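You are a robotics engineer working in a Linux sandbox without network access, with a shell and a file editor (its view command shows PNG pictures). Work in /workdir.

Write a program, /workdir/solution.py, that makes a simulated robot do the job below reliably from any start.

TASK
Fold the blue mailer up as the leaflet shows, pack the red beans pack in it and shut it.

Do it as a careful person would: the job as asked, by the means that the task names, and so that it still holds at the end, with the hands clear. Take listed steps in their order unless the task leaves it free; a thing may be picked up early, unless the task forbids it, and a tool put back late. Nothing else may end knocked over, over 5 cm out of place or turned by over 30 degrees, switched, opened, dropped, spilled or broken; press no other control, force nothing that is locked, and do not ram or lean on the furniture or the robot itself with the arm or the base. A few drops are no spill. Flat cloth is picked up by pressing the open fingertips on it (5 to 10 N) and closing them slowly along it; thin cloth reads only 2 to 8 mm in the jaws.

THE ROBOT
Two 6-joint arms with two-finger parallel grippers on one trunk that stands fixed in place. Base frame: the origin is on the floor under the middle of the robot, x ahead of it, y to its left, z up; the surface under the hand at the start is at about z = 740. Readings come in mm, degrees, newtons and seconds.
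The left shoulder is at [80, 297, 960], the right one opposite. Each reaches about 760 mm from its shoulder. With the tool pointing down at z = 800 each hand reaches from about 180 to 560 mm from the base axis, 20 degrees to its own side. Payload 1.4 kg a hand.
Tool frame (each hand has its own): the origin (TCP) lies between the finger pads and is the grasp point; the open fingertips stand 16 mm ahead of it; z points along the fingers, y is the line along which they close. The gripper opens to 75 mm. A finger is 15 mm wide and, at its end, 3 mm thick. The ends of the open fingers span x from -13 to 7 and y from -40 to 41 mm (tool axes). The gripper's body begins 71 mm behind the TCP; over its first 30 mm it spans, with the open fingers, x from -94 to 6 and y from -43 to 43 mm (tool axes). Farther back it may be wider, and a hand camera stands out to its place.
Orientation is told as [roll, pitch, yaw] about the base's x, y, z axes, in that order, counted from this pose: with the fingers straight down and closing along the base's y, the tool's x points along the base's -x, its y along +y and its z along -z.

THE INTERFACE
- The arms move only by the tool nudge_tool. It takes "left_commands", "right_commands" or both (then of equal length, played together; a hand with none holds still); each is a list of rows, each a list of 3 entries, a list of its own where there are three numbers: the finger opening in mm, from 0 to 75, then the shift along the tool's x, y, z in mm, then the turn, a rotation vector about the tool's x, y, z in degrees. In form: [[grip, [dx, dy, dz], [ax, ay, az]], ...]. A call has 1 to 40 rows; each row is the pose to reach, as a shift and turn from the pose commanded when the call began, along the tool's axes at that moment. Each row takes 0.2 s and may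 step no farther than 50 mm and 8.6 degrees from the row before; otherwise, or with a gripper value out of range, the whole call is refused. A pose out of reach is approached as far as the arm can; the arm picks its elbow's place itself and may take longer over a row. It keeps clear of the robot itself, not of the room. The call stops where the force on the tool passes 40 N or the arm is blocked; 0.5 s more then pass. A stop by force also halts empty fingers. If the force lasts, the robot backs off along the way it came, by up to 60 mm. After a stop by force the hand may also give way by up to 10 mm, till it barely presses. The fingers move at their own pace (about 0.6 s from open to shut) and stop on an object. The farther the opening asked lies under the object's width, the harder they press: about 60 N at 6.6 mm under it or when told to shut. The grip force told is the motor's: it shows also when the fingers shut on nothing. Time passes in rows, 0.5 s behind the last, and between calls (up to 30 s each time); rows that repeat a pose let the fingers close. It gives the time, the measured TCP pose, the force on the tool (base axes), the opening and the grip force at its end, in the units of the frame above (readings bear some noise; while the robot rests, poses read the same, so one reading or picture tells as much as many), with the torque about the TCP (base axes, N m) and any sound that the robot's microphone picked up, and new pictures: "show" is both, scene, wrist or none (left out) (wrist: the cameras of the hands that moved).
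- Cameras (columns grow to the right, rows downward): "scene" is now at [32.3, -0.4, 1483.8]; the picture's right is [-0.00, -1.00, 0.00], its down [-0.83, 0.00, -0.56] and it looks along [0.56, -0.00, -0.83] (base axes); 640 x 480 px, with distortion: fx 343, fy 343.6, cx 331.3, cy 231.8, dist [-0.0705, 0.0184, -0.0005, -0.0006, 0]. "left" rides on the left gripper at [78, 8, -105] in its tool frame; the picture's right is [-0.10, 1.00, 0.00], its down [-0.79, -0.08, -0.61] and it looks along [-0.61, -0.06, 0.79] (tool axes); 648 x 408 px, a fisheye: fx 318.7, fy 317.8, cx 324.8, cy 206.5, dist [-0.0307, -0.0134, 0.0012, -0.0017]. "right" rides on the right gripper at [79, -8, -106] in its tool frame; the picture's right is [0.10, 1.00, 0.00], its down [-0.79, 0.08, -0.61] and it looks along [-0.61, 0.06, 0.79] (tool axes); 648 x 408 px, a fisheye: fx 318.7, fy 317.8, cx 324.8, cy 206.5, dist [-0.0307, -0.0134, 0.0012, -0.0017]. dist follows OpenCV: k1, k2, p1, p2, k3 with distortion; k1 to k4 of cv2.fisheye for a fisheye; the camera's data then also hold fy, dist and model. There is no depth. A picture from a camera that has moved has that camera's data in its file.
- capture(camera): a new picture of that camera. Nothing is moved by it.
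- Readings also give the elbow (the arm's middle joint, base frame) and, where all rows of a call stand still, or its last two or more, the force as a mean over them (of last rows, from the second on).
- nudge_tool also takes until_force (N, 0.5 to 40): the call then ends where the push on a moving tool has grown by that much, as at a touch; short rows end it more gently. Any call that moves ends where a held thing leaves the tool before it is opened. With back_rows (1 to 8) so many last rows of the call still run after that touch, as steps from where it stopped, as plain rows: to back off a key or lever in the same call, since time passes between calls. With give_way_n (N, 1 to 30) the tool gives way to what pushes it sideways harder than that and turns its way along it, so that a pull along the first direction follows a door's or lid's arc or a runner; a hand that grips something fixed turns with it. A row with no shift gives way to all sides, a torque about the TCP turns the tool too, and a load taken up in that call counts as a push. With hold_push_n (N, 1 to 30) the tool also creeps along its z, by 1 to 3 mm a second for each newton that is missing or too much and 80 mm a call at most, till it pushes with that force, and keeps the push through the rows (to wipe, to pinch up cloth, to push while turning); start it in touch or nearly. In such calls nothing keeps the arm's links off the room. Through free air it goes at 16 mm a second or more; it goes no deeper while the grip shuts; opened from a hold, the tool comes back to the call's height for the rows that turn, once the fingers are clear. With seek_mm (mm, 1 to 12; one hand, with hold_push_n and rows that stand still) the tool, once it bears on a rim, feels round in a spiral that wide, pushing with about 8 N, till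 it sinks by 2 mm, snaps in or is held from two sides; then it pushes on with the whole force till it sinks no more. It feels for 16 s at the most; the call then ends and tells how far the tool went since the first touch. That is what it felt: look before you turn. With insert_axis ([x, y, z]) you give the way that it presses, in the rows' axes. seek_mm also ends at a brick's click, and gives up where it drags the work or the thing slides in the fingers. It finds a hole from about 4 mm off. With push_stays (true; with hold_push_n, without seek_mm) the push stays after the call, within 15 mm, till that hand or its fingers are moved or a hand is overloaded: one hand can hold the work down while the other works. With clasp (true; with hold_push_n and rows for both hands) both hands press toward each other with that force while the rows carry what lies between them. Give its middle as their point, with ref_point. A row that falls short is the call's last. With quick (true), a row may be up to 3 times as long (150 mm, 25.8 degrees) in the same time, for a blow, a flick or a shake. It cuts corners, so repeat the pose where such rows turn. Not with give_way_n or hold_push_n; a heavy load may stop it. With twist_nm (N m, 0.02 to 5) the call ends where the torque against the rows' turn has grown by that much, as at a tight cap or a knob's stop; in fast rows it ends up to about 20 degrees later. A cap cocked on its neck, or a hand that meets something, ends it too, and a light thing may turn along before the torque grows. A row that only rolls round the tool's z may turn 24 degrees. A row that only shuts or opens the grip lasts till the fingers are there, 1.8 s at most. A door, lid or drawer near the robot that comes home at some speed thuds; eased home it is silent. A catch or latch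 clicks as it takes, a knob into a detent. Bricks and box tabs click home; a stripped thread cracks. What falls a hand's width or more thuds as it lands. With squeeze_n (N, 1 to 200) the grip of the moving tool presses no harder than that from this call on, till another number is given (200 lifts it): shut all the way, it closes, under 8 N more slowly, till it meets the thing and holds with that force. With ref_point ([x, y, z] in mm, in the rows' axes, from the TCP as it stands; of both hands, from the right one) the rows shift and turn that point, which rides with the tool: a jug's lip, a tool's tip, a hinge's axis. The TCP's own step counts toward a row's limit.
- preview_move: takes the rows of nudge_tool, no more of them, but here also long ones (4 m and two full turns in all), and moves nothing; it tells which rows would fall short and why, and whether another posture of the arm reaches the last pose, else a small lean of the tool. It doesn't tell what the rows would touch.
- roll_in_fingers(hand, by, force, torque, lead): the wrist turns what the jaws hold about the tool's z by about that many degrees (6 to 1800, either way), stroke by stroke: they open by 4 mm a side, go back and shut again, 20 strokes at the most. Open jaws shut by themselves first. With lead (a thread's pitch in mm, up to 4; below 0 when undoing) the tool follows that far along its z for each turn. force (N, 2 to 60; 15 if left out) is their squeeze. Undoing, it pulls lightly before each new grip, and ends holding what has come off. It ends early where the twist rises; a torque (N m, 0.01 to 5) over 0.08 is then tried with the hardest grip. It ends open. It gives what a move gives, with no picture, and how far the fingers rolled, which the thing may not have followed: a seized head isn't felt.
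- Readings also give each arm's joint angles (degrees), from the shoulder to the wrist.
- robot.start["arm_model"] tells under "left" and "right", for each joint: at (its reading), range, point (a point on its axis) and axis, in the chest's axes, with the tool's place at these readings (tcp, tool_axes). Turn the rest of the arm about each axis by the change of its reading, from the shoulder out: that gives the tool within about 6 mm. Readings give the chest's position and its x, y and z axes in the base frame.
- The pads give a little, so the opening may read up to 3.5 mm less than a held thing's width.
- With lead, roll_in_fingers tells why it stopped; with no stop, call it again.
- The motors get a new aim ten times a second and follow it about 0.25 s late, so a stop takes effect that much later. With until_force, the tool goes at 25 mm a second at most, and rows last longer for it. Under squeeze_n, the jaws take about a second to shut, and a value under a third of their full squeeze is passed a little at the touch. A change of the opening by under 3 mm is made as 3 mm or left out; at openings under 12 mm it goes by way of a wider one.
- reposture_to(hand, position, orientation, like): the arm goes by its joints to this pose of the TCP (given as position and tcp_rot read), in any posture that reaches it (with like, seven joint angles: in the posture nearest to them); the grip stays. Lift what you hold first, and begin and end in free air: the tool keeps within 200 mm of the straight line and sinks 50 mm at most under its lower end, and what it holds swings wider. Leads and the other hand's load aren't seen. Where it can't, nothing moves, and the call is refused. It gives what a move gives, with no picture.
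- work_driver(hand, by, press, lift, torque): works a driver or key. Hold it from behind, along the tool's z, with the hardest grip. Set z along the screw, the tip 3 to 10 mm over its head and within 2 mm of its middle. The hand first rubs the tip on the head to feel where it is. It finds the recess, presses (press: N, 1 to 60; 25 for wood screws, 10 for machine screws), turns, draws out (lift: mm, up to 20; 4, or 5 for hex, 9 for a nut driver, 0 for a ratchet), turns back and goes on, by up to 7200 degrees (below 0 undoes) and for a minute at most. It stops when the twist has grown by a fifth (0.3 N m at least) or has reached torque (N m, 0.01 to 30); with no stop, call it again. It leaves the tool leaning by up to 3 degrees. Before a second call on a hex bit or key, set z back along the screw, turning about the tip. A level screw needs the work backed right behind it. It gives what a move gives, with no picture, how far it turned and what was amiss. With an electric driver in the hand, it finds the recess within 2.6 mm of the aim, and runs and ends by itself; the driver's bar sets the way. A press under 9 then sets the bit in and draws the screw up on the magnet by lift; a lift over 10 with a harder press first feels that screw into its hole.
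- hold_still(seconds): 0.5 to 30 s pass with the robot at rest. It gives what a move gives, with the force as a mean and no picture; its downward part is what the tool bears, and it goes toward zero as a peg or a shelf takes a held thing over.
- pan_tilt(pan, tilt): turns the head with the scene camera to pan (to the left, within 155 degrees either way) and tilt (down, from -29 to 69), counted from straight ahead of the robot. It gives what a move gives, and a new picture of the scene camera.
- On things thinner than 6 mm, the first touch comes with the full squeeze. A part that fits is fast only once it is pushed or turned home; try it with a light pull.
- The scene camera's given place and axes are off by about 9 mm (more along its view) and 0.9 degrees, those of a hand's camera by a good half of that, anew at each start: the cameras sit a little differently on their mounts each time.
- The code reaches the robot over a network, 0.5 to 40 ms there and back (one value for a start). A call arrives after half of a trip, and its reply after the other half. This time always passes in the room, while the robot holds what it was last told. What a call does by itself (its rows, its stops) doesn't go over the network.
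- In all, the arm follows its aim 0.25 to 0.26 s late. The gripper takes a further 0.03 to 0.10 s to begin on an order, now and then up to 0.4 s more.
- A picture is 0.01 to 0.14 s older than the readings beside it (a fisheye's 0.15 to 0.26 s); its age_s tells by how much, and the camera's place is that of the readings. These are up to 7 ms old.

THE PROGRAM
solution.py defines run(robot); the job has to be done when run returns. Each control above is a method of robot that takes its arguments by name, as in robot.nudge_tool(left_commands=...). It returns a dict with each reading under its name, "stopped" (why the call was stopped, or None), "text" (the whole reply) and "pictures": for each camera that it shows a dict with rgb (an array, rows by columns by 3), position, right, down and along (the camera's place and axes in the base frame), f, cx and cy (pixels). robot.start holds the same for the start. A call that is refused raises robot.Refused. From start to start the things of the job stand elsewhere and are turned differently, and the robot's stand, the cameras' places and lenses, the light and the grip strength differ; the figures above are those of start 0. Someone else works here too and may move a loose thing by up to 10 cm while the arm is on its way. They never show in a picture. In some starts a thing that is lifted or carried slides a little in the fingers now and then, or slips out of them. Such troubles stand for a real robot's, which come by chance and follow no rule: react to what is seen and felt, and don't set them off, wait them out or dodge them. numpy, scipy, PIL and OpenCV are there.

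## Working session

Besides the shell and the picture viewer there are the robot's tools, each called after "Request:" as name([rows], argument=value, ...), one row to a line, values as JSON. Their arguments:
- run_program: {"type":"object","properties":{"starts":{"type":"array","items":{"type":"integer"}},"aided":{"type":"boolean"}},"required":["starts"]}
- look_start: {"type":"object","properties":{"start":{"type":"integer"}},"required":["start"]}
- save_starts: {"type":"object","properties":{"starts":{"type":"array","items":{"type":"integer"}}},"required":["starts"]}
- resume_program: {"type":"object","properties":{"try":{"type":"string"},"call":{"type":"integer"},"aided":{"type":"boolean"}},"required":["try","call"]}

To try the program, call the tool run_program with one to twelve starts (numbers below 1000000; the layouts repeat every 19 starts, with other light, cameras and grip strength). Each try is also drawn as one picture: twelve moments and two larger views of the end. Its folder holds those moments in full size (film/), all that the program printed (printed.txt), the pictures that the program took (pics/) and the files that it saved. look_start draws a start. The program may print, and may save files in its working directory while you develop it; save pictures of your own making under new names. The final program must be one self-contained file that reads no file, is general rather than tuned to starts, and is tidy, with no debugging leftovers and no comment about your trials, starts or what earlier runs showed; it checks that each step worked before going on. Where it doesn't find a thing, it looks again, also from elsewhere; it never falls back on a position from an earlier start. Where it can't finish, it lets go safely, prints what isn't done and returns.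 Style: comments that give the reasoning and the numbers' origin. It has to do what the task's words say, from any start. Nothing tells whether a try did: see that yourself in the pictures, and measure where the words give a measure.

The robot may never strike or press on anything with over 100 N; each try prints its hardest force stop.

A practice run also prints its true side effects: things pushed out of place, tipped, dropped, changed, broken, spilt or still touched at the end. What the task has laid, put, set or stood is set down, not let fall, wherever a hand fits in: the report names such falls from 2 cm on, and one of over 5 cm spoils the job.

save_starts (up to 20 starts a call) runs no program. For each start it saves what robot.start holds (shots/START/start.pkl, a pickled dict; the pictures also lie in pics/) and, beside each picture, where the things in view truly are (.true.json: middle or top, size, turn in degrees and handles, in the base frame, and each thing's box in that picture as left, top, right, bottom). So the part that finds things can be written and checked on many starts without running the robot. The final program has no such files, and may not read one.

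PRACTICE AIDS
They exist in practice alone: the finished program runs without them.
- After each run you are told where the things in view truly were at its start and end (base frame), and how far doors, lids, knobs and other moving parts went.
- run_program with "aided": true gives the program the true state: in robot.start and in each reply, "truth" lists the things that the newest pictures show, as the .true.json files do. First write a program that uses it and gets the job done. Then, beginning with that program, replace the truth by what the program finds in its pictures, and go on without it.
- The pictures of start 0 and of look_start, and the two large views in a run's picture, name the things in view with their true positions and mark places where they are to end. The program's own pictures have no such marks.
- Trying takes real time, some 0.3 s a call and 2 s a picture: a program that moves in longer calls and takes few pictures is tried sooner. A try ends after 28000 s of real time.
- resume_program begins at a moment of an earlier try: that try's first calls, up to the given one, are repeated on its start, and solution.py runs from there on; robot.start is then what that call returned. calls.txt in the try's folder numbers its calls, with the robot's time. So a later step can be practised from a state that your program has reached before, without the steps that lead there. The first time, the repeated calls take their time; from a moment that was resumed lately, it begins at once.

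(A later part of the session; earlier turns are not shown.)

View /workdir/dev/leaf.png

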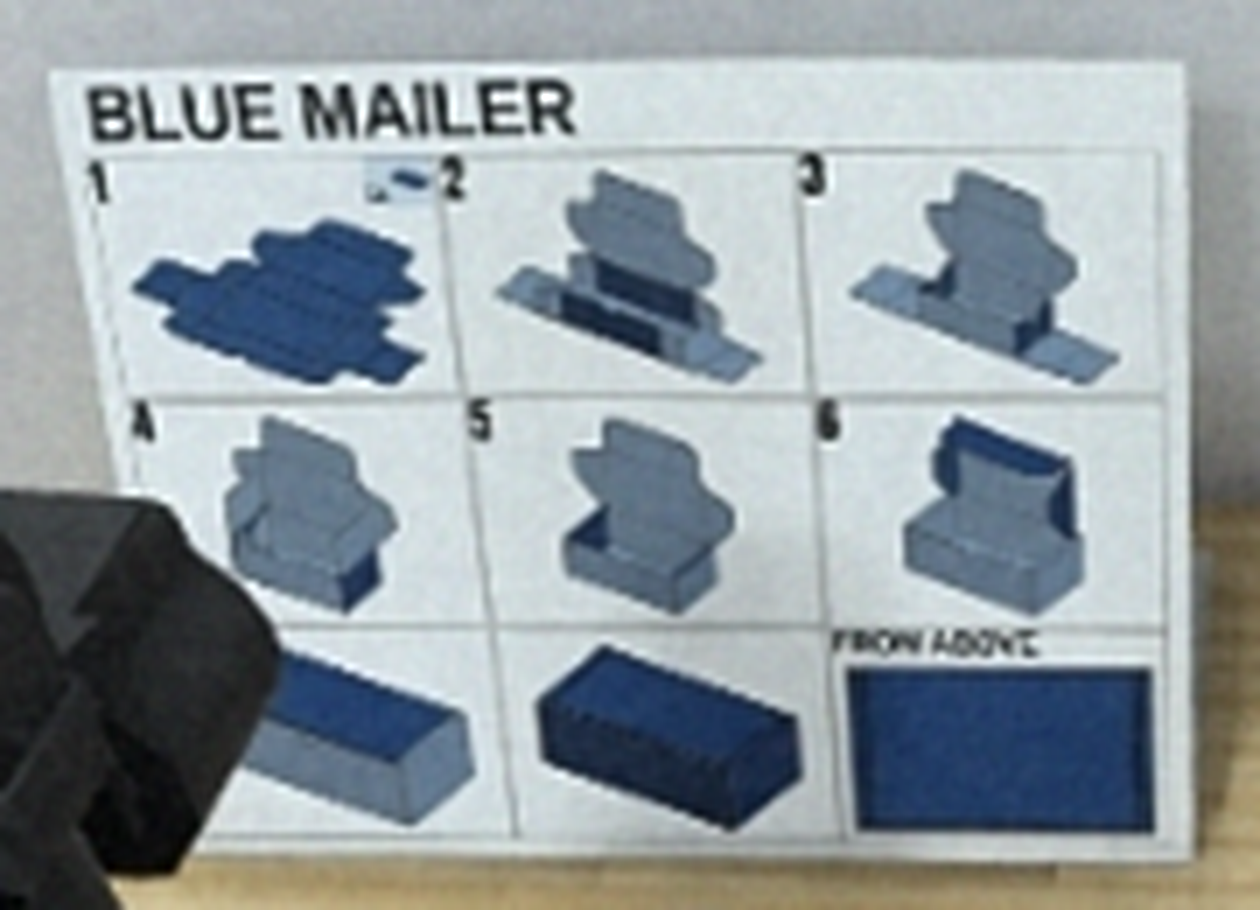

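```bash
cd /workdir; cat > dev/base0.py <<'EOF'
import time, pickle
import numpy as np, cv2
from scipy.spatial.transform import Rotation as Rot
np.set_printoptions(suppress=True, precision=1, linewidth=200)
R0 = np.diag([-1., 1., -1.])
def rpy(r, p, y): return Rot.from_euler('xyz', [r, p, y], degrees=True).as_matrix() @ R0
def torpy(R): return Rot.from_matrix(R @ R0).as_euler('xyz', degrees=True)
class Bot:
    def __init__(s, robot):
        s.r = robot; s.last = robot.start
        s.p = {h: np.array(s.last[h + '_position'], float) for h in ('left', 'right')}
        s.R = {h: rpy(*s.last[h + '_tcp_rot']) for h in ('left', 'right')}
        s.g = {h: float(s.last[h + '_opening']) for h in ('left', 'right')}
    def rows(s, h, p, R, g, step=40, turn=7, n=None):
        d = s.R[h].T @ (np.array(p, float) - s.p[h]); a = Rot.from_matrix(s.R[h].T @ R).as_rotvec(degrees=True)
        n = n or max(1, int(np.ceil(max(np.linalg.norm(d) / step, np.linalg.norm(a) / turn))))
        return [[float(g), (d * k / n).tolist(), (a * k / n).tolist()] for k in range(1, n + 1)]
    def move(s, h, p, R=None, g=None, step=40, turn=7, hold=0, **kw):
        R = s.R[h] if R is None else R; g = s.g[h] if g is None else g
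        rows = s.rows(h, p, R, g, step, turn); rows += [rows[-1]] * hold
        s.last = s.r.nudge_tool(**{h + '_commands': rows}, **kw)
        s.p[h], s.R[h], s.g[h] = np.array(p, float), R, g
        if s.last['stopped']:
            s.p[h] = np.array(s.last[h + '_position'], float); s.R[h] = rpy(*s.last[h + '_tcp_rot'])
        print(h, 'cmd', np.array(p), torpy(R), 'got', s.last[h + '_position'], s.last[h + '_tcp_rot'], 'F', s.last[h + '_ft_force'], 'q', s.last[h + '_joint angles'], s.last['stopped'])
        return s.last
EOF
cat > dev/e1.py <<'EOF'
def run(robot):
    b = Bot(robot)
    print(robot.start.keys()); print(robot.start['truth'].__class__, str(robot.start['truth'])[:300])
    r = robot.preview_move(left_commands=[[75,[-400,0,0],[0,0,0]],[75,[0,-500,150],[0,0,0]]]); print(r)
    # leaflet
    r = b.move('left', [600, 270, 830], rpy(0, -35, 0), show='wrist'); print(r['text']); print(r.keys())
    r = b.move('left', [650, 270, 790], rpy(0, -40, 0), show='wrist')
    b.move('left', [400, 260, 900], rpy(0, 0, 0))
    b.move('left', [460, 260, 900], rpy(0, 35, 0), show='wrist')
    # gripper from the side
    b.move('left', [300, 130, 950], rpy(0, 0, 0))
    b.move('right', [300, -30, 900], rpy(55, 0, 0) @ Rot.from_euler('z',-90,degrees=True).as_matrix(), show='both')
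    r = robot.capture(camera='right'); print(r['text'])
    b.move('left', [300, 130, 950], rpy(0, 0, 0), g=0, hold=4, show='both')
    robot.capture(camera='right')
    b.move('left', [300, 130, 950], rpy(0, 0, -90), g=0, hold=1)
    robot.capture(camera='right')
    b.move('left', [300, 130, 950], rpy(0, 0, -90), g=75, hold=4)
    robot.capture(camera='right')
    b.move('right', [300, -250, 950], rpy(0, 0, 0))
    b.move('left', [390, 250, 800], rpy(0, 0, 0), g=0)
    r = b.move('left', [390, 250, 740], rpy(0, 0, 0), g=0, step=5, until_force=4, show='both'); print(r['text'])
    r = robot.hold_still(seconds=1); print(r['text'])
    b.move('left', [390, 250, 850], rpy(0, 0, 0), g=0)
EOF
cat dev/base0.py dev/e1.py > solution.py
```

```text
(no output)
```

Request:
run_program(starts=[0], aided=true)

```text
start 0: the program ran to its end; ended at 30 s after 19 calls; force stops 0; side effects: none; picture: runs/002_start0/film.png
truly, at the start (base frame, mm): blue mailer middle [393.0, 253.0, 741.0], turned -82.0 degrees; red beans pack middle [492.0, -127.0, 758.0], turned -146.0 degrees; blue mailer inside top [397.0, 253.0, 743.0], turned -82.0 degrees; carrying knob middle [382.0, -341.0, 755.0], turned -90.0 degrees; toothpick cup middle [402.0, -421.0, 774.0], turned -90.0 degrees; blue mailer front wall middle [309.0, 241.0, 741.0], turned to 0.0 degrees (shut 90.0, open 0.0); blue mailer left front ear middle [293.0, 359.0, 741.0], turned to -0.0 degrees (shut 90.0, open 0.0); cayenne shaker middle [472.0, -351.0, 774.0], turned -90.0 degrees; blue mailer right front ear middle [327.0, 123.0, 741.0], turned to -0.0 degrees (shut 90.0, open 0.0); blue mailer left outer wall middle [375.0, 382.0, 741.0], turned to -0.0 degrees (shut 90.0, open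 0.0); blue mailer right outer wall middle [411.0, 124.0, 741.0], turned to -0.0 degrees (shut 90.0, open 0.0); blue mailer back wall middle [478.0, 265.0, 741.0], turned to -0.0 degrees (shut 90.0, open 0.0); blue mailer left wall top middle [370.0, 416.0, 741.0], turned to 0.0 degrees (shut 90.0, open 0.0); blue mailer right wall top middle [416.0, 90.0, 741.0], turned to 0.0 degrees (shut 90.0, open 0.0); salt shaker middle [532.0, -421.0, 774.0], turned -90.0 degrees; blue mailer left back ear middle [460.0, 382.0, 741.0], turned to 0.0 degrees (shut 90.0, open 0.0)
truly, at the end (base frame, mm): blue mailer middle [394.0, 253.0, 741.0], turned -82.0 degrees; red beans pack middle [492.0, -127.0, 758.0], turned -146.0 degrees; blue mailer inside top [398.0, 253.0, 743.0], turned -82.0 degrees; blue mailer front wall middle [309.0, 241.0, 742.0], turned to 0.0 degrees (shut 90.0, open 0.0); blue mailer back wall middle [478.0, 265.0, 742.0], turned to 0.0 degrees (shut 90.0, open 0.0); blue mailer right outer wall middle [412.0, 124.0, 742.0], turned to 0.0 degrees (shut 90.0, open 0.0); blue mailer left outer wall middle [375.0, 381.0, 742.0], turned to 0.0 degrees (shut 90.0, open 0.0); blue mailer right front ear middle [327.0, 123.0, 742.0], turned to 0.0 degrees (shut 90.0, open 0.0); blue mailer left front ear middle [294.0, 358.0, 742.0], turned to 0.0 degrees (shut 90.0, open 0.0); blue mailer right back ear middle [494.0, 147.0, 742.0], turned to 0.0 degrees (shut 90.0, open 0.0); blue mailer left back ear middle [460.0, 382.0, 742.0], turned to 0.0 degrees (shut 90.0, open 0.0); blue mailer right wall top middle [417.0, 90.0, 742.0], turned to -0.0 degrees (shut 90.0, open 0.0); blue mailer left wall top middle [370.0, 416.0, 742.0], turned to -0.0 degrees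 (shut 90.0, open 0.0); blue mailer lid middle [561.0, 277.0, 742.0], turned to -0.0 degrees (shut 90.0, open 0.0); carrying knob middle [382.0, -341.0, 755.0], turned -90.0 degrees; blue mailer right inner wall middle [422.0, 56.0, 742.0], turned to -0.0 degrees (shut 90.0, open 0.0)
truly, parts that move: blue mailer front wall turns from 90 (shut) to 0 (open) degrees: 0 at the start, 0 to 0 on the way, 0 at the end; blue mailer left front ear turns from 90 (shut) to 0 (open) degrees: -0 at the start, -0 to -0 on the way, 0 at the end; blue mailer right front ear turns from 90 (shut) to 0 (open) degrees: -0 at the start, -0 to -0 on the way, 0 at the end; blue mailer left outer wall turns from 90 (shut) to 0 (open) degrees: -0 at the start, -0 to -0 on the way, 0 at the end; blue mailer right outer wall turns from 90 (shut) to 0 (open) degrees: -0 at the start, -0 to -0 on the way, 0 at the end; blue mailer back wall turns from 90 (shut) to 0 (open) degrees: -0 at the start, -0 to -0 on the way, 0 at the end; blue mailer left wall top turns from 90 (shut) to 0 (open) degrees: 0 at the start, 0 to 0 on the way, -0 at the end; blue mailer right wall top turns from 90 (shut) to 0 (open) degrees: 0 at the start, 0 to 0 on the way, -0 at the end
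, -1.2, 0.9] q [56.6, -1.8, 0.0, 130.2, 40.2, 106.4, -34.9] None
right cmd [ 300 -250  950] [0. 0. 0.] got [298.9, -248.0, 949.2] [0.5, -0.2, 0.9] F [-3.1, -0.1, -1.1] q [10.3, 3.6, 0.0, 107.8, 68.3, 89.6, 9.4] None
left cmd [390 250 800] [0. 0. 0.] got [389.6, 251.7, 781.7] [0.8, -20.0, -0.7] F [-2.1, -0.4, 0.9] q [9.1, 21.9, 0.0, 128.0, 10.4, 93.6, 7.9] None
left cmd [390 250 740] [0. 0. 0.] got [398.9, 251.1, 760.9] [0.5, -20.0, -0.4] F [-1.0, 0.0, 0.3] q [8.8, 27.1, 0.0, 126.7, 6.5, 93.4, 7.9] stopped in row 7 (left hand): the force on the tool changed by as much as was asked; the commanded pose now lies on the row's line, as far along as the tool got
clock: 27.6
left_position: [398.9, 251.1, 760.9]
left_tcp_rot: [0.5, -20.0, -0.4]
left_ft_force: [-1.0, 0.0, 0.3]
left_ft_torque: [0.05, 0.05, 0.03]
left_opening: 0.0
left_finger_force: 43.4
left_joint angles: [8.8, 27.1, 0.0, 126.7, 6.5, 93.4, 7.9]
left_elbow: [198.9, 279.0, 1195.0]
right_position: [299.7, -247.6, 949.4]
right_tcp_rot: [0.6, -0.4, 1.0]
right_ft_force: [-0.6, -0.6, -0.3]
right_ft_torque: [0.02, 0.02, 0.02]
right_opening: 75.0
right_finger_force: 0.0
right_joint angles: [10.3, 3.6, 0.0, 107.8, 68.2, 89.5, 9.4]
right_elbow: [96.1, -293.0, 1223.1]
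left joints allow a turn about the tool's z of: [130.0, -110.0]
chest position: [0.1, 0.0, 959.8]
chest axes: [[1.0, 0.0, 0.0], [0.0, 1.0, 0.0], [0.0, 0.0, 1.0]]
head pan, tilt: [-0.2, 56.0]
stopped in row 7 (left hand): the force on the tool changed by as much as was asked; the commanded pose now lies on the row's line, as far along as the tool got
clock: 29.1
left_position: [399.0, 250.9, 761.0]
left_tcp_rot: [0.5, -20.0, -0.4]
left_ft_force: [-0.9, -0.5, 1.6]
left_mean force: [-1.72, -0.18, 0.4]
left_ft_torque: [0.03, -0.1, 0.04]
left_opening: 0.0
left_finger_force: 43.7
left_joint angles: [8.8, 27.1, 0.0, 126.7, 6.5, 93.4, 7.9]
left_elbow: [199.0, 278.3, 1195.1]
right_position: [299.7, -247.7, 949.4]
right_tcp_rot: [0.6, -0.4, 0.9]
right_ft_force: [0.7, 0.6, -0.7]
right_mean force: [-0.15, 0.25, 0.01]
right_ft_torque: [-0.01, -0.02, -0.02]
right_opening: 75.0
right_finger_force: 0.2
right_joint angles: [10.3, 3.6, 0.0, 107.8, 68.2, 89.5, 9.4]
right_elbow: [96.1, -293.0, 1223.1]
chest position: [0.1, 0.0, 959.8]
chest axes: [[1.0, 0.0, 0.0], [0.0, 1.0, 0.0], [0.0, 0.0, 1.0]]
head pan, tilt: [-0.2, 56.0]
left cmd [390 250 850] [0. 0. 0.] got [391.4, 252.3, 851.9] [-0.1, -0.9, 0.1] F [-2.2, 0.3, 0.0] q [7.3, 27.8, 0.0, 99.4, 51.8, 90.1, 7.4] None
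```

```bash
cd /workdir; ls runs/002_start0 runs/002_start0/pics runs/002_start0/film; head -c 5000 runs/002_start0/printed.txt; cat runs/002_start0/calls.txt | cut -c1-200
```

```text
runs/002_start0:
calls.txt
film
film.png
pics
printed.txt
solution.py

runs/002_start0/film:
00_0s.png
01_5s.png
02_5s.png
03_12s.png
04_14s.png
05_14s.png
06_19s.png
07_19s.png
08_26s.png
09_28s.png
10_28s.png
11_30s.png

runs/002_start0/pics:
000_left.json
000_left.png
000_right.json
000_right.png
000_scene.json
000_scene.png
002_left.json
002_left.png
003_left.json
003_left.png
006_left.json
006_left.png
008_right.json
008_right.png
008_scene.json
008_scene.png
009_right.json
009_right.png
010_left.json
010_left.png
010_scene.json
010_scene.png
011_right.json
011_right.png
013_right.json
013_right.png
016_right.json
016_right.png
020_left.json
020_left.png
020_scene.json
020_scene.png
dict_keys(['stopped', 'text', 'clock', 'left_position', 'left_tcp_rot', 'left_ft_force', 'left_ft_torque', 'left_opening', 'left_finger_force', 'left_joint angles', 'left_elbow', 'right_position', 'right_tcp_rot', 'right_ft_force', 'right_ft_torque', 'right_opening', 'right_finger_force', 'right_joint angles', 'right_elbow', 'chest position', 'chest axes', 'head pan, tilt', 'truth', 'pictures', 'arm_model'])
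<class 'list'> [{'name': 'blue mailer', 'centre': [393.0, 253.0, 741.0], 'size': [196.0, 108.0, 3.0], 'yaw': -82.0, 'tilt': 0, 'foot_top_z': [740.0, 743.0]}, {'name': 'red beans pack', 'centre': [492.0, -127.0, 758.0], 'size': [145.0, 56.0, 36.0], 'yaw': -146.0, 'tilt': 0, 'foot_top_z': [740.0, 776.0]}, {'name': '
{'stopped': None, 'text': 'left hand would fall short: row 1, 2 (row 1: joint 4 at its end (1 is at the shoulder); short by 228.0 mm and 0.0 degrees; no clear posture reaches the last pose from here; it does with the tool turned by [-21.0, -21.0, 0.0] degrees about the base axes)', 'left hand would fall short': 'row 1, 2 (row 1: joint 4 at its end (1 is at the shoulder); short by 228.0 mm and 0.0 degrees; no clear posture reaches the last pose from here; it does with the tool turned by [-21.0, -21.0, 0.0] degrees about the base axes)', 'truth': [{'name': 'blue mailer', 'centre': [393.0, 253.0, 741.0], 'size': [196.0, 108.0, 3.0], 'yaw': -82.0, 'tilt': 0, 'foot_top_z': [740.0, 743.0]}, {'name': 'red beans pack', 'centre': [492.0, -127.0, 758.0], 'size': [145.0, 56.0, 36.0], 'yaw': -146.0, 'tilt': 0, 'foot_top_z': [740.0, 776.0]}, {'name': 'blue mailer inside', 'top': [397.0, 253.0, 743.0], 'size': [152.0, 81.0], 'yaw': -82.0}, {'name': 'carrying knob', 'centre': [382.0, -341.0, 755.0], 'size': [30.0, 30.0, 31.0], 'yaw': -90.0, 'tilt': 0, 'foot_top_z': [740.0, 771.0]}, {'name': 'toothpick cup', 'centre': [402.0, -421.0, 774.0], 'size': [48.0, 48.0, 68.0], 'yaw': -90.0, 'tilt': 0, 'foot_top_z': [740.0, 808.0]}, {'name': 'blue mailer front wall', 'centre': [309.0, 241.0, 741.0], 'moves': 'turns', 'axis': [-0.14, 0.99, 0.0], 'pivot': [340.0, 245.0, 741.0], 'now': 0.0, 'shut_open': [90.0, 0.0]}, {'name': 'blue mailer left front ear', 'centre': [293.0, 359.0, 741.0],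 'handles': [[294.0, 377.0, 741.0]], 'moves': 'turns', 'axis': [0.99, 0.14, 0.0], 'pivot': [294.0, 335.0, 741.0], 'now': -0.0, 'shut_open': [90.0, 0.0]}, {'name': 'cayenne shaker', 'centre': [472.0, -351.0, 774.0], 'size': [34.0, 34.0, 68.0], 'yaw': -90.0, 'tilt': 0, 'foot_top_z': [740.0, 808.0]}, {'name': 'blue mailer right front ear', 'centre': [327.0, 123.0, 741.0], 'handles': [[333.0, 106.0, 741.0]], 'moves': 'turns', 'axis': [-0.99, -0.14, 0.0], 'pivot': [321.0, 147.0, 741.0], 'now': -0.0, 'shut_open': [90.0, 0.0]}, {'name': 'blue mailer left outer wall', 'centre': [375.0, 382.0, 741.0], 'moves': 'turns', 'axis': [0.99, 0.14, 0.0], 'pivot': [379.0, 350.0, 741.0], 'now': -0.0, 'shut_open': [90.0, 0.0]}, {'name': 'blue mailer right outer wall', 'centre': [411.0, 124.0, 741.0], 'moves': 'turns', 'axis': [-0.99, -0.14, 0.0], 'pivot': [407.0, 155.0, 741.0], 'now': -0.0, 'shut_open': [90.0, 0.0]}, {'name': 'blue mailer back wall', 'centre': [478.0, 265.0, 741.0], 'moves': 'turns', 'axis': [0.14, -0.99, 0.0], 'pivot': [447.0, 260.0, 741.0], 'now': -0.0, 'shut_open': [90.0, 0.0]}, {'name': 'blue mailer left wall top', 'centre': [370.0, 416.0, 741.0], 'moves': 'turns', 'axis': [0.99, 0.14, 0.0], 'pivot': [370.0, 413.0, 741.0], 'now': 0.0, 'shut_open': [90.0, 0.0]}, {'name': 'blue mailer right wall top', 'centre': [416.0, 90.0, 741.0], 'moves': 'turns', 'axis': [-0.99, -0.14, 0.0], 'pivot': [416.0, 93.0, 741.0], 'now': 0.0, 'shut_open': [90.0, 0.0]}, {'name': 'salt shaker', 'centre': [532.0, -421.0, 774.0], 'size': [34.0, 34.0, 68.0], 'yaw': -90.0, 'tilt': 0, 'foot_top_z': [740.0, 808.0]}, {'name': 'blue mailer left back ear', 'centre': [460.0, 382.0, 741.0], 'handles': [[453.0, 400.0, 741.0]], 'moves': 'turns', 'axis': [0.99, 0.14, 0.0], 'pivot': [465.0, 359.0, 741.0], 'now':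 0.0, 'shut_open': [90.0, 0.0]}], 'pictures': {}}
left cmd [600 270 830] [  0. -35.   0.] got [596.5, 265.7, 832.6] [-0.1, -34.4, -0.1] F [-6.9, -0.2, -0.1] q [4.0, 44.2, 0.0, 81.3, 20.2, 92.1, 3.3] None
clock: 2.4
left_position: [596.5, 265.7, 832.6]
left_tcp_rot: [-0.1, -34.4, -0.1]
left_ft_force: [-6.9, -0.2, -0.1]
left_ft_torque: [-0.01, 0.11, 0.0]
left_opening: 75.0
left_finger_force: 0.0
left_joint angles: [4.0, 44.2, 0.0, 81.3, 20.2, 92.1, 3.3]
left_elbow: [263.9, 286.0, 1149.0]
right_position: [305.3, -380.2, 949.5]
right_tcp_rot: [-0.3, 0.7, -0.2]
right_ft_force: [-0.1, 0.3, -0.5]
right_ft_torque: [0.02, 0.03, 0.0]
right_opening: 75.0
right_finger_force: 0.0
right_joint angles: [-15.3, 7.1, 0.0, 104.1, 69.4, 90.5, -15.1]
right_elbow: [110.9, -313.9, 1221.9]
left joints allow a turn about the tool's z of: [120.0, -110.0]
chest position: [0.1, 0.0, 959.8]
chest axes: [[1.0, 0.0, 0.0], [0.0, 1.0, 0.0], [0.0, 0.0, 1.0]]
head pan, tilt: [-0.2, 56.0]
dict_keys(['stoppe1 0.0 s preview_move
2 2.4 s nudge_tool
3 3.4 s nudge_tool
4 5.4 s nudge_tool
5 6.5 s nudge_tool
6 8.3 s nudge_tool
7 11.8 s nudge_tool
8 11.8 s capture
9 13.7 s nudge_tool
10 13.8 s capture
11 17.1 s nudge_tool
12 17.1 s capture
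13 19.0 s nudge_tool
14 19.0 s capture
15 22.6 s nudge_tool
16 25.7 s nudge_tool
17 27.6 s nudge_tool
18 29.1 s hold_still
19 30.2 s nudge_tool
```

View /workdir/runs/002_start0/film.png

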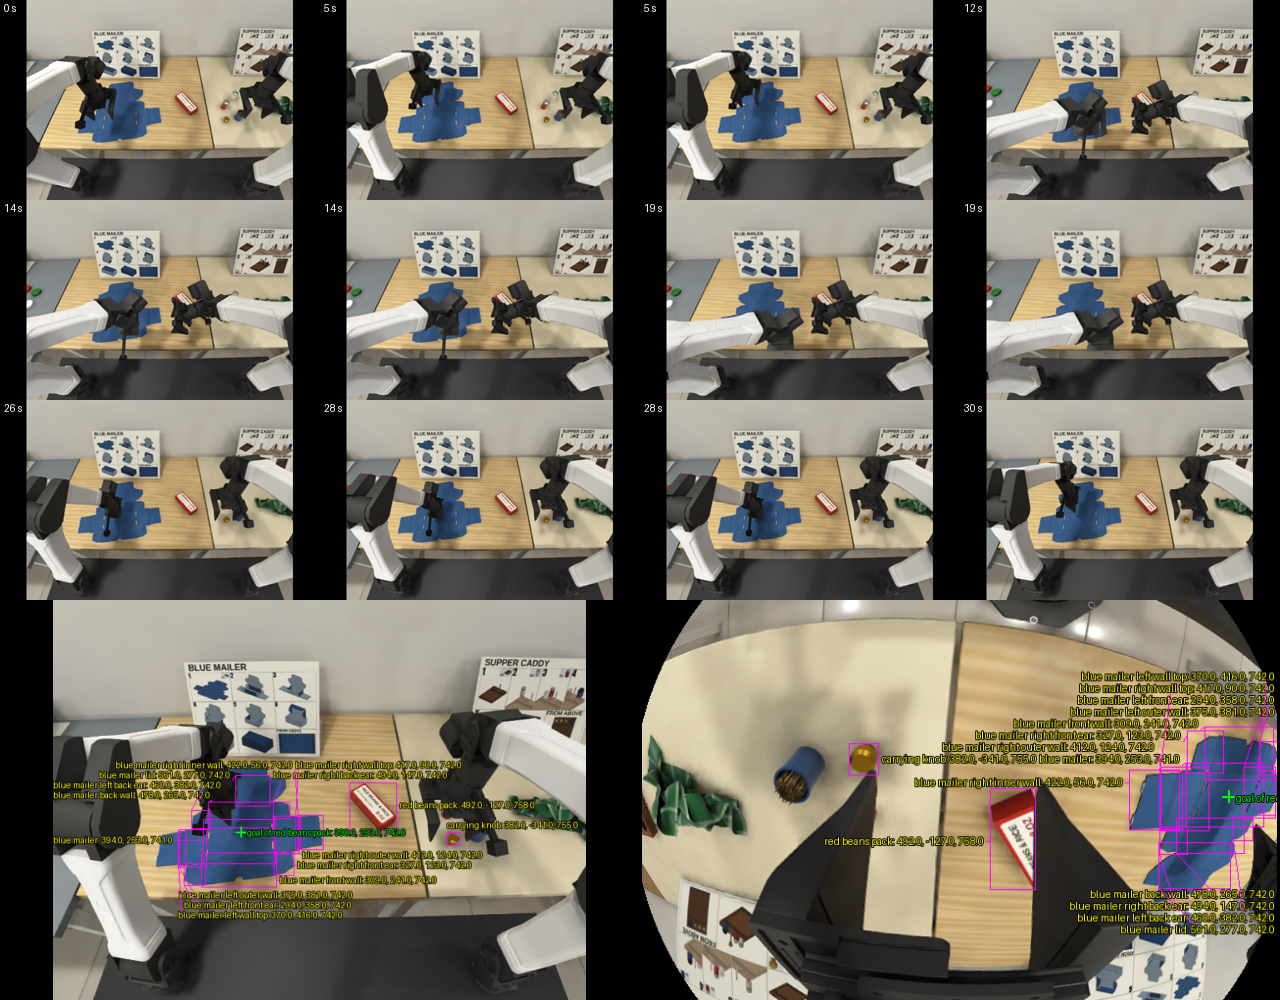

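```bash
cd /workdir; grep ' cmd ' runs/002_start0/printed.txt | cut -c1-260; python3 -c "
from PIL import Image
P='runs/002_start0/pics/'
W=Image.new('RGB',(648*3,408*2))
for i,n in enumerate(['002_left','003_left','006_left','009_right','011_right','016_right']):
    im=Image.open(P+n+'.png').rotate(180); W.paste(im,(648*(i%3),408*(i//3)))
W.save('dev/v.png')"
```

```text
left cmd [600 270 830] [  0. -35.   0.] got [596.5, 265.7, 832.6] [-0.1, -34.4, -0.1] F [-6.9, -0.2, -0.1] q [4.0, 44.2, 0.0, 81.3, 20.2, 92.1, 3.3] None
left cmd [650 270 790] [  0. -40.   0.] got [647.3, 268.5, 793.7] [-0.4, -39.7, 0.2] F [-0.9, -0.1, 0.4] q [3.4, 55.6, 0.0, 72.1, 12.6, 92.0, 2.8] None
left cmd [400 260 900] [0. 0. 0.] got [399.3, 263.7, 898.1] [0.3, 0.3, 0.0] F [-1.8, 0.2, 0.6] q [5.5, 27.2, 0.0, 89.5, 63.6, 90.3, 5.5] None
left cmd [460 260 900] [ 0. 35.  0.] got [424.1, 261.1, 902.0] [0.4, 14.2, 0.2] F [-1.7, -1.1, -0.7] q [5.1, 47.8, 0.0, 59.0, 87.4, 89.1, 5.1] None
left cmd [300 130 950] [0. 0. 0.] got [258.2, 129.1, 890.0] [-0.4, -19.7, -0.2] F [2.5, -1.0, 1.0] q [42.8, -5.4, 0.0, 130.0, 40.3, 102.9, 40.8] None
right cmd [300 -30 900] [  0. -55.  90.] got [299.5, -35.2, 901.4] [0.6, -54.4, 88.6] F [-0.2, -1.1, -0.4] q [33.0, 0.9, 0.0, 134.3, 7.1, 47.4, -40.7] None
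left cmd [300 130 950] [0. 0. 0.] got [257.0, 128.8, 889.5] [-0.4, -19.6, -0.1] F [0.9, -1.6, 0.1] q [42.9, -5.5, 0.0, 130.2, 40.3, 102.9, 41.1] None
left cmd [300 130 950] [  0.   0. -90.] got [257.2, 130.0, 890.1] [19.8, -0.2, -89.6] F [1.7, -1.2, 0.1] q [56.6, -1.7, 0.0, 130.0, 40.4, 106.4, -34.7] None
left cmd [300 130 950] [  0.   0. -90.] got [257.3, 130.3, 889.7] [19.8, -0.2, -89.8] F [1.8, -1.2, 0.9] q [56.6, -1.8, 0.0, 130.2, 40.2, 106.4, -34.9] None
right cmd [ 300 -250  950] [0. 0. 0.] got [298.9, -248.0, 949.2] [0.5, -0.2, 0.9] F [-3.1, -0.1, -1.1] q [10.3, 3.6, 0.0, 107.8, 68.3, 89.6, 9.4] None
left cmd [390 250 800] [0. 0. 0.] got [389.6, 251.7, 781.7] [0.8, -20.0, -0.7] F [-2.1, -0.4, 0.9] q [9.1, 21.9, 0.0, 128.0, 10.4, 93.6, 7.9] None
left cmd [390 250 740] [0. 0. 0.] got [398.9, 251.1, 760.9] [0.5, -20.0, -0.4] F [-1.0, 0.0, 0.3] q [8.8, 27.1, 0.0, 126.7, 6.5, 93.4, 7.9] stopped in row 7 (left hand): the force on the tool changed by as much as was asked; the commanded pose now lies on the 
left cmd [390 250 850] [0. 0. 0.] got [391.4, 252.3, 851.9] [-0.1, -0.9, 0.1] F [-2.2, 0.3, 0.0] q [7.3, 27.8, 0.0, 99.4, 51.8, 90.1, 7.4] None
```

View /workdir/dev/v.png

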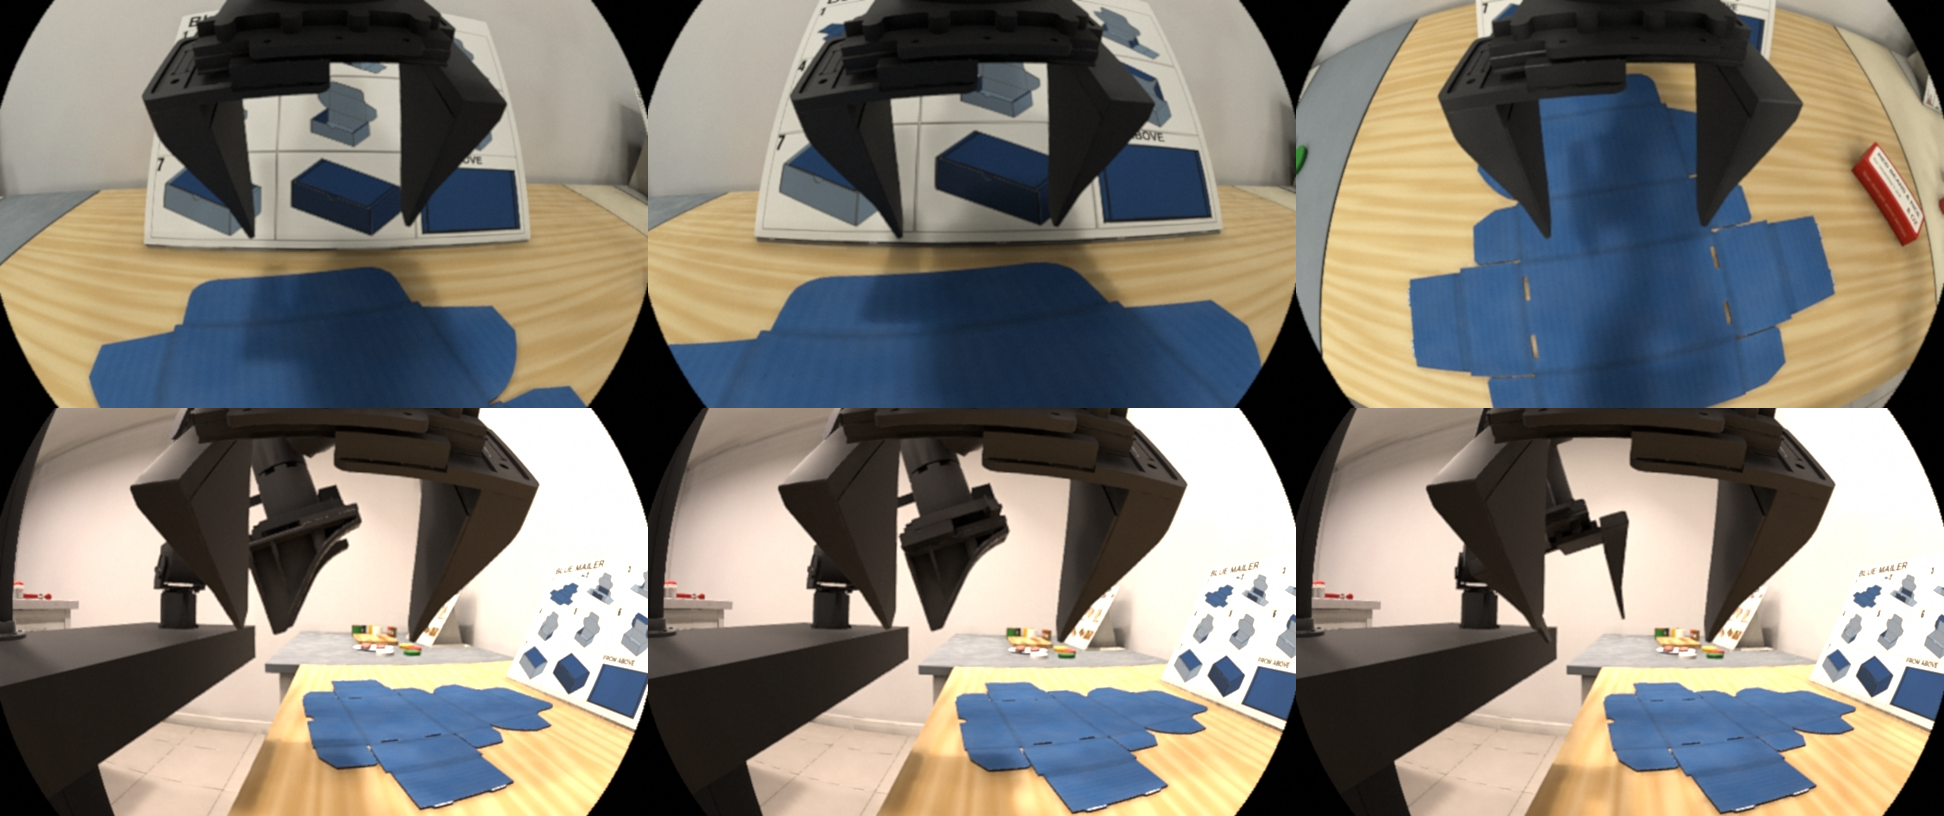

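```bash
cd /workdir; cat > dev/kin.py <<'EOF'
import numpy as np, cv2
from scipy.spatial.transform import Rotation as Rot
np.set_printoptions(suppress=True, precision=1, linewidth=200)
R0 = np.diag([-1., 1., -1.])
def rpy(r, p, y): return Rot.from_euler('xyz', [r, p, y], degrees=True).as_matrix() @ R0
def torpy(R): return Rot.from_matrix(R @ R0).as_euler('xyz', degrees=True)
def rx(a): c, s = np.cos(np.radians(a)), np.sin(np.radians(a)); return np.array([[1, 0, 0], [0, c, -s], [0, s, c]])
def ry(a): c, s = np.cos(np.radians(a)), np.sin(np.radians(a)); return np.array([[c, 0, s], [0, 1, 0], [-s, 0, c]])
def rz(a): c, s = np.cos(np.radians(a)), np.sin(np.radians(a)); return np.array([[c, -s, 0], [s, c, 0], [0, 0, 1]])
def T(R=np.eye(3), p=(0, 0, 0)):
    M = np.eye(4); M[:3, :3] = R; M[:3, 3] = p; return M
def inv(M): return T(M[:3, :3].T, -M[:3, :3].T @ M[:3, 3])
def app(M, P): return np.asarray(P, float) @ M[:3, :3].T + M[:3, 3]
def exp6(v): return T(Rot.from_rotvec(v[3:], degrees=True).as_matrix(), v[:3])
def log6(M): return np.r_[M[:3, 3], Rot.from_matrix(M[:3, :3]).as_rotvec(degrees=True)]
SIDE = {'left': 1., 'right': -1.}
LO = np.array([-148, -88, 2, -88, 2, -118.]); HI = np.array([173, 118, 175, 88, 178, 118.])
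G = dict(z=960., r=20., a=264., b=245., c=60., d=73.9, e=166.6, f=44.)
def links(h, q, G=G):
    s = SIDE[h]
    A = T(rz(-s * q[0]), (60, 300 * s, G['z']))
    B = A @ T(ry(q[1]), (G['r'], 0, 0))
    C = B @ T(ry(q[2]), (0, 0, G['a']))
    D = C @ T(ry(q[3]), (-G['c'], 0, G['b']))
    E = D @ T(rx(-s * (q[4] - 90)), (0, 0, G['d']))
    F = E @ T(rz(-s * q[5]))
    return [A, B, C, D, E, F, F @ T(p=(G['f'], 0, G['e']))]
def fk(h, q): return links(h, q)[-1]
def ik(h, M):
    s = SIDE[h]
    W = app(M, (-G['f'], 0, -G['e'])) - (60, 300 * s, G['z'])
    yaw = np.degrees(np.arctan2(W[1], W[0])); Ra = rz(-yaw)
    W = Ra @ W; z = Ra @ M[:3, 2]
    q5 = 90 + s * np.degrees(np.arcsin(np.clip(z[1], -1, 1)))
    tot = np.degrees(np.arctan2(z[0], z[2])) % 360
    u = W[0] - G['r'] - G['d'] * np.sin(np.radians(tot)); v = W[2] - G['d'] * np.cos(np.radians(tot))
    L2 = np.hypot(G['b'], G['c']); c = (u * u + v * v - G['a'] ** 2 - L2 ** 2) / (2 * G['a'] * L2)
    if abs(c) > 1: return np.full(6, np.nan)
    el = np.arccos(c)
    q2 = np.degrees(np.arctan2(u, v) - np.arctan2(L2 * np.sin(el), G['a'] + L2 * np.cos(el)))
    q3 = np.degrees(el + np.arctan2(G['c'], G['b']))
    Rr = (ry(tot) @ rx(-s * (q5 - 90))).T @ Ra @ M[:3, :3]
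    return np.array([-s * yaw, q2, q3, tot - q2 - q3, q5, -s * np.degrees(np.arctan2(Rr[1, 0], Rr[0, 0]))])
def margin(h, M):
    q = ik(h, M)
    return -99. if np.isnan(q[0]) else float(min((q - LO).min(), (HI - q).min()))
def joints(r, h): return np.array(r[h + '_joint angles'], float)[[0, 1, 3, 4, 5, 6]]
def pose(r, h): return T(rpy(*r[h + '_tcp_rot']), r[h + '_position'])
def campose(c):
    U, _, V = np.linalg.svd(np.c_[c['right'], c['down'], c['along']]); return T(U @ V, c['position'])
def project(c, C, P):
    X = app(inv(C), P); k = c['dist']
    if c['model'] == 'fisheye':
        r = np.hypot(X[..., 0], X[..., 1]) + 1e-9; t = np.arctan2(r, X[..., 2]); t2 = np.minimum(t * t, 2.2)
        m = t * (1 + t2 * (k[0] + t2 * (k[1] + t2 * (k[2] + t2 * k[3])))) / r
        x, y = X[..., 0] * m, X[..., 1] * m
    else:
        zz = np.maximum(X[..., 2], 1.); a, b = X[..., 0] / zz, X[..., 1] / zz; r2 = np.minimum(a * a + b * b, 3.)
        m = 1 + r2 * (k[0] + r2 * (k[1] + r2 * k[4]))
        x = a * m + 2 * k[2] * a * b + k[3] * (r2 + 2 * a * a); y = b * m + k[2] * (r2 + 2 * b * b) + 2 * k[3] * a * b
    return np.stack([c['cx'] + c['f'] * x, c['cy'] + c['fy'] * y], -1)
def rays(c, uv):
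    uv = np.asarray(uv, float).reshape(-1, 2); x = (uv[:, 0] - c['cx']) / c['f']; y = (uv[:, 1] - c['cy']) / c['fy']; k = c['dist']
    if c['model'] == 'fisheye':
        d = np.hypot(x, y) + 1e-9; t = d.copy()
        for _ in range(8): t2 = t * t; t = d / (1 + t2 * (k[0] + t2 * (k[1] + t2 * (k[2] + t2 * k[3]))))
        return np.c_[np.sin(t) * x / d, np.sin(t) * y / d, np.cos(t)]
    u = cv2.undistortPoints(np.c_[x, y].reshape(-1, 1, 2), np.eye(3), np.array(k, float)).reshape(-1, 2)
    v = np.c_[u, np.ones(len(u))]; return v / np.linalg.norm(v, axis=1, keepdims=True)
def onplane(c, C, uv, z):
    d = rays(c, uv) @ C[:3, :3].T; return C[:3, 3] + d * ((z - C[2, 3]) / d[:, 2])[:, None]
EOF
cat > dev/util.py <<'EOF'
import sys, json, pickle, glob; sys.path.insert(0, '/workdir/dev')
from kin import *
from PIL import Image
def loadpic(p):
    c = json.load(open(p + '.json')); c['rgb'] = np.array(Image.open(p + '.png').convert('RGB')); return c
def topview(c, C, F, x0, x1, y0, y1, k=2, z=0):
    xs = np.arange(x1, x0, -1 / k); ys = np.arange(y1, y0, -1 / k)
    X, Y = np.meshgrid(xs, ys, indexing='ij'); uv = project(c, C, app(F, np.stack([X, Y, 0 * X + z], -1))).astype(np.float32)
    return cv2.remap(c['rgb'], uv[..., 0], uv[..., 1], cv2.INTER_CUBIC)
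def sheet(ims, cols, out='/workdir/dev/v.png', labels=None):
    h = max(i.shape[0] for i in ims); w = max(i.shape[1] for i in ims); n = (len(ims) + cols - 1) // cols
    W = np.zeros((h * n, w * cols, 3), np.uint8)
    for i, im in enumerate(ims):
        im = np.ascontiguousarray(im).copy()
        if labels: cv2.putText(im, str(labels[i]), (3, 14), 0, .5, (255, 0, 255), 1, cv2.LINE_AA)
        W[h * (i // cols):h * (i // cols) + im.shape[0], w * (i % cols):w * (i % cols) + im.shape[1]] = im
    Image.fromarray(W).save(out)
EOF
cat > dev/t.py <<'EOF'
from util import *
for s in [0,4,7]:
    d=pickle.load(open(f'/workdir/shots/{s}/start.pkl','rb'))
    for h in ['left','right']:
        q=np.array(d['arm_model'][h]['at'])[[0,1,3,4,5,6]]
        print(h,log6(inv(pose(d,h))@fk(h,q)), ik(h,fk(h,q))-q, log6(inv(pose(d,h))@campose(d['pictures'][h])))
for h,q,p,r in [('left',[56.6, -1.7, 130.0, 40.4, 106.4, -34.7],[257.2, 130.0, 890.1],[19.8, -0.2, -89.6]),('right',[33.0, 0.9, 134.3, 7.1, 47.4, -40.7],[299.5, -35.2, 901.4],[0.6, -54.4, 88.6]),('left',[3.4, 55.6, 72.1, 12.6, 92.0, 2.8],[647.3, 268.5, 793.7],[-0.4, -39.7, 0.2])]:
    print(log6(inv(T(rpy(*r),p))@fk(h,q)))
c=loadpic('/workdir/runs/002_start0/pics/006_left'); F=T(rz(8),(393,253,743))
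a=topview(c,campose(c),F,-150,310,-260,260,1.5)
c=loadpic('/workdir/shots/2/pics/000_scene'); F=T(rz(12),(304,165,743))
b=topview(c,campose(c),F,-150,310,-260,260,1.5)
sheet([a,b],2)
# beam: front top edge in scene pictures
EOF
cd dev; python3 t.py
```

```text
left [ 0.  -0.   0.3  0.   0.   0. ] [-0. -0.  0. -0.  0. -0.] [  79.6    7.8 -104.8  -28.4  -31.3   91.8]
right [-0.  -0.1  0.2  0.   0.   0. ] [-0. -0.  0. -0.  0.  0.] [  79.4   -7.5 -105.4  -30.6  -27.7   81.1]
left [-0.   0.1  0.2  0.  -0.  -0. ] [-0.  0.  0. -0.  0. -0.] [  77.8    7.5 -106.5  -28.5  -31.3   91.7]
right [0.  0.2 0.3 0.  0.  0. ] [-0.  0. -0.  0.  0. -0.] [  79.7   -8.1 -105.1  -30.6  -27.7   81.1]
left [-0.2 -0.2  0.1  0.  -0.  -0. ] [-0. -0. -0.  0.  0.  0.] [  77.9    8.4 -106.6  -28.5  -31.4   91.7]
right [ 0.1 -0.1  0.3 -0.  -0.  -0. ] [ 0. -0.  0. -0.  0.  0.] [  79.3   -8.2 -105.2  -30.6  -27.7   81. ]
[-0.1 -0.1  0.3 -0.  -0.   0.1]
[ 0.2  0.1  0.1 -0.   0.   0.1]
[-0.   0.3  0.  -0.1 -0.  -0. ]
```

View /workdir/dev/v.png

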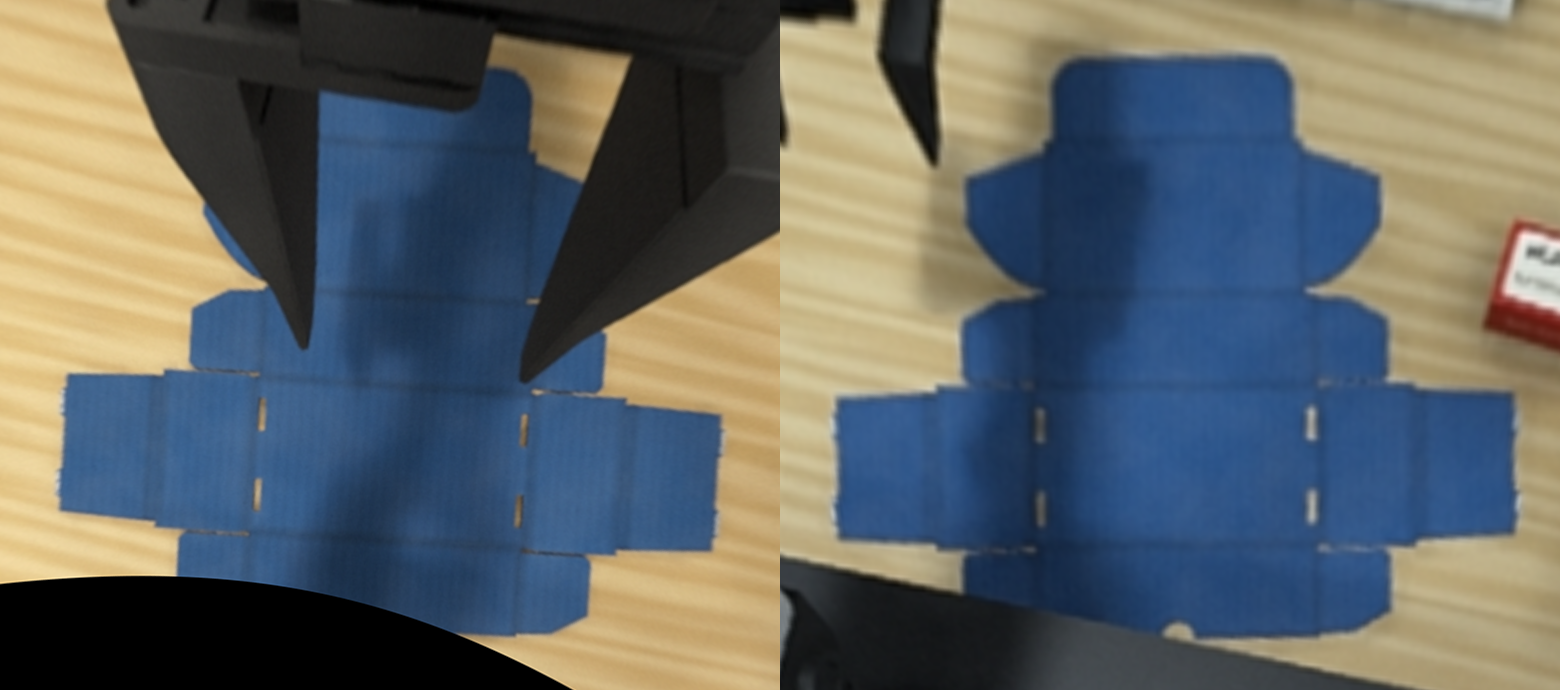

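```bash
cd /workdir/dev; sed -i 's/e=166.6/e=166.4/' kin.py; cat > t.py <<'EOF'
from util import *
c=loadpic('/workdir/runs/002_start0/pics/011_right'); C=campose(c)
def un(p): return (647-(p[0]-648),407-(p[1]-408))
def line(c,C,p):
    d=rays(c,[p])[0]@C[:3,:3].T; return C[:3,3],d
s=loadpic('/workdir/shots/0/pics/000_scene'); S=campose(s)
o2,d2=line(s,S,(300,380))
for p in [(660,688),(780,660),(900,632)]:
    o,d=line(c,C,un(p))
    t=np.linalg.solve(np.c_[d[[0,2]],-d2[[0,2]]],(o2-o)[[0,2]]); P=o+t[0]*d; print(P)
for p in [(660,798),(780,730),(900,662)]:
    o,d=line(c,C,un(p)); print(o+d*(P[0]-o[0])/d[0])
# table front edge, leaflet foot
print(onplane(s,S,[(40,356),(448,358),(320,188),(170,190),(410,140),(100,140)],740))
EOF
python3 t.py
```

```text
[149.  -82.3 848.8]
[148.3  43.8 852.7]
[146.4 433.9 863.1]
[ 146.4 -106.2  787. ]
[146.4  41.8 792.4]
[146.4 447.8 802.1]
[[ 209.   636.3  740. ]
 [ 210.  -249.4  740. ]
 [ 685.7   29.4  740. ]
 [ 682.1  464.4  740. ]
 [ 890.  -257.8  740. ]
 [ 904.6  764.6  740. ]]
```

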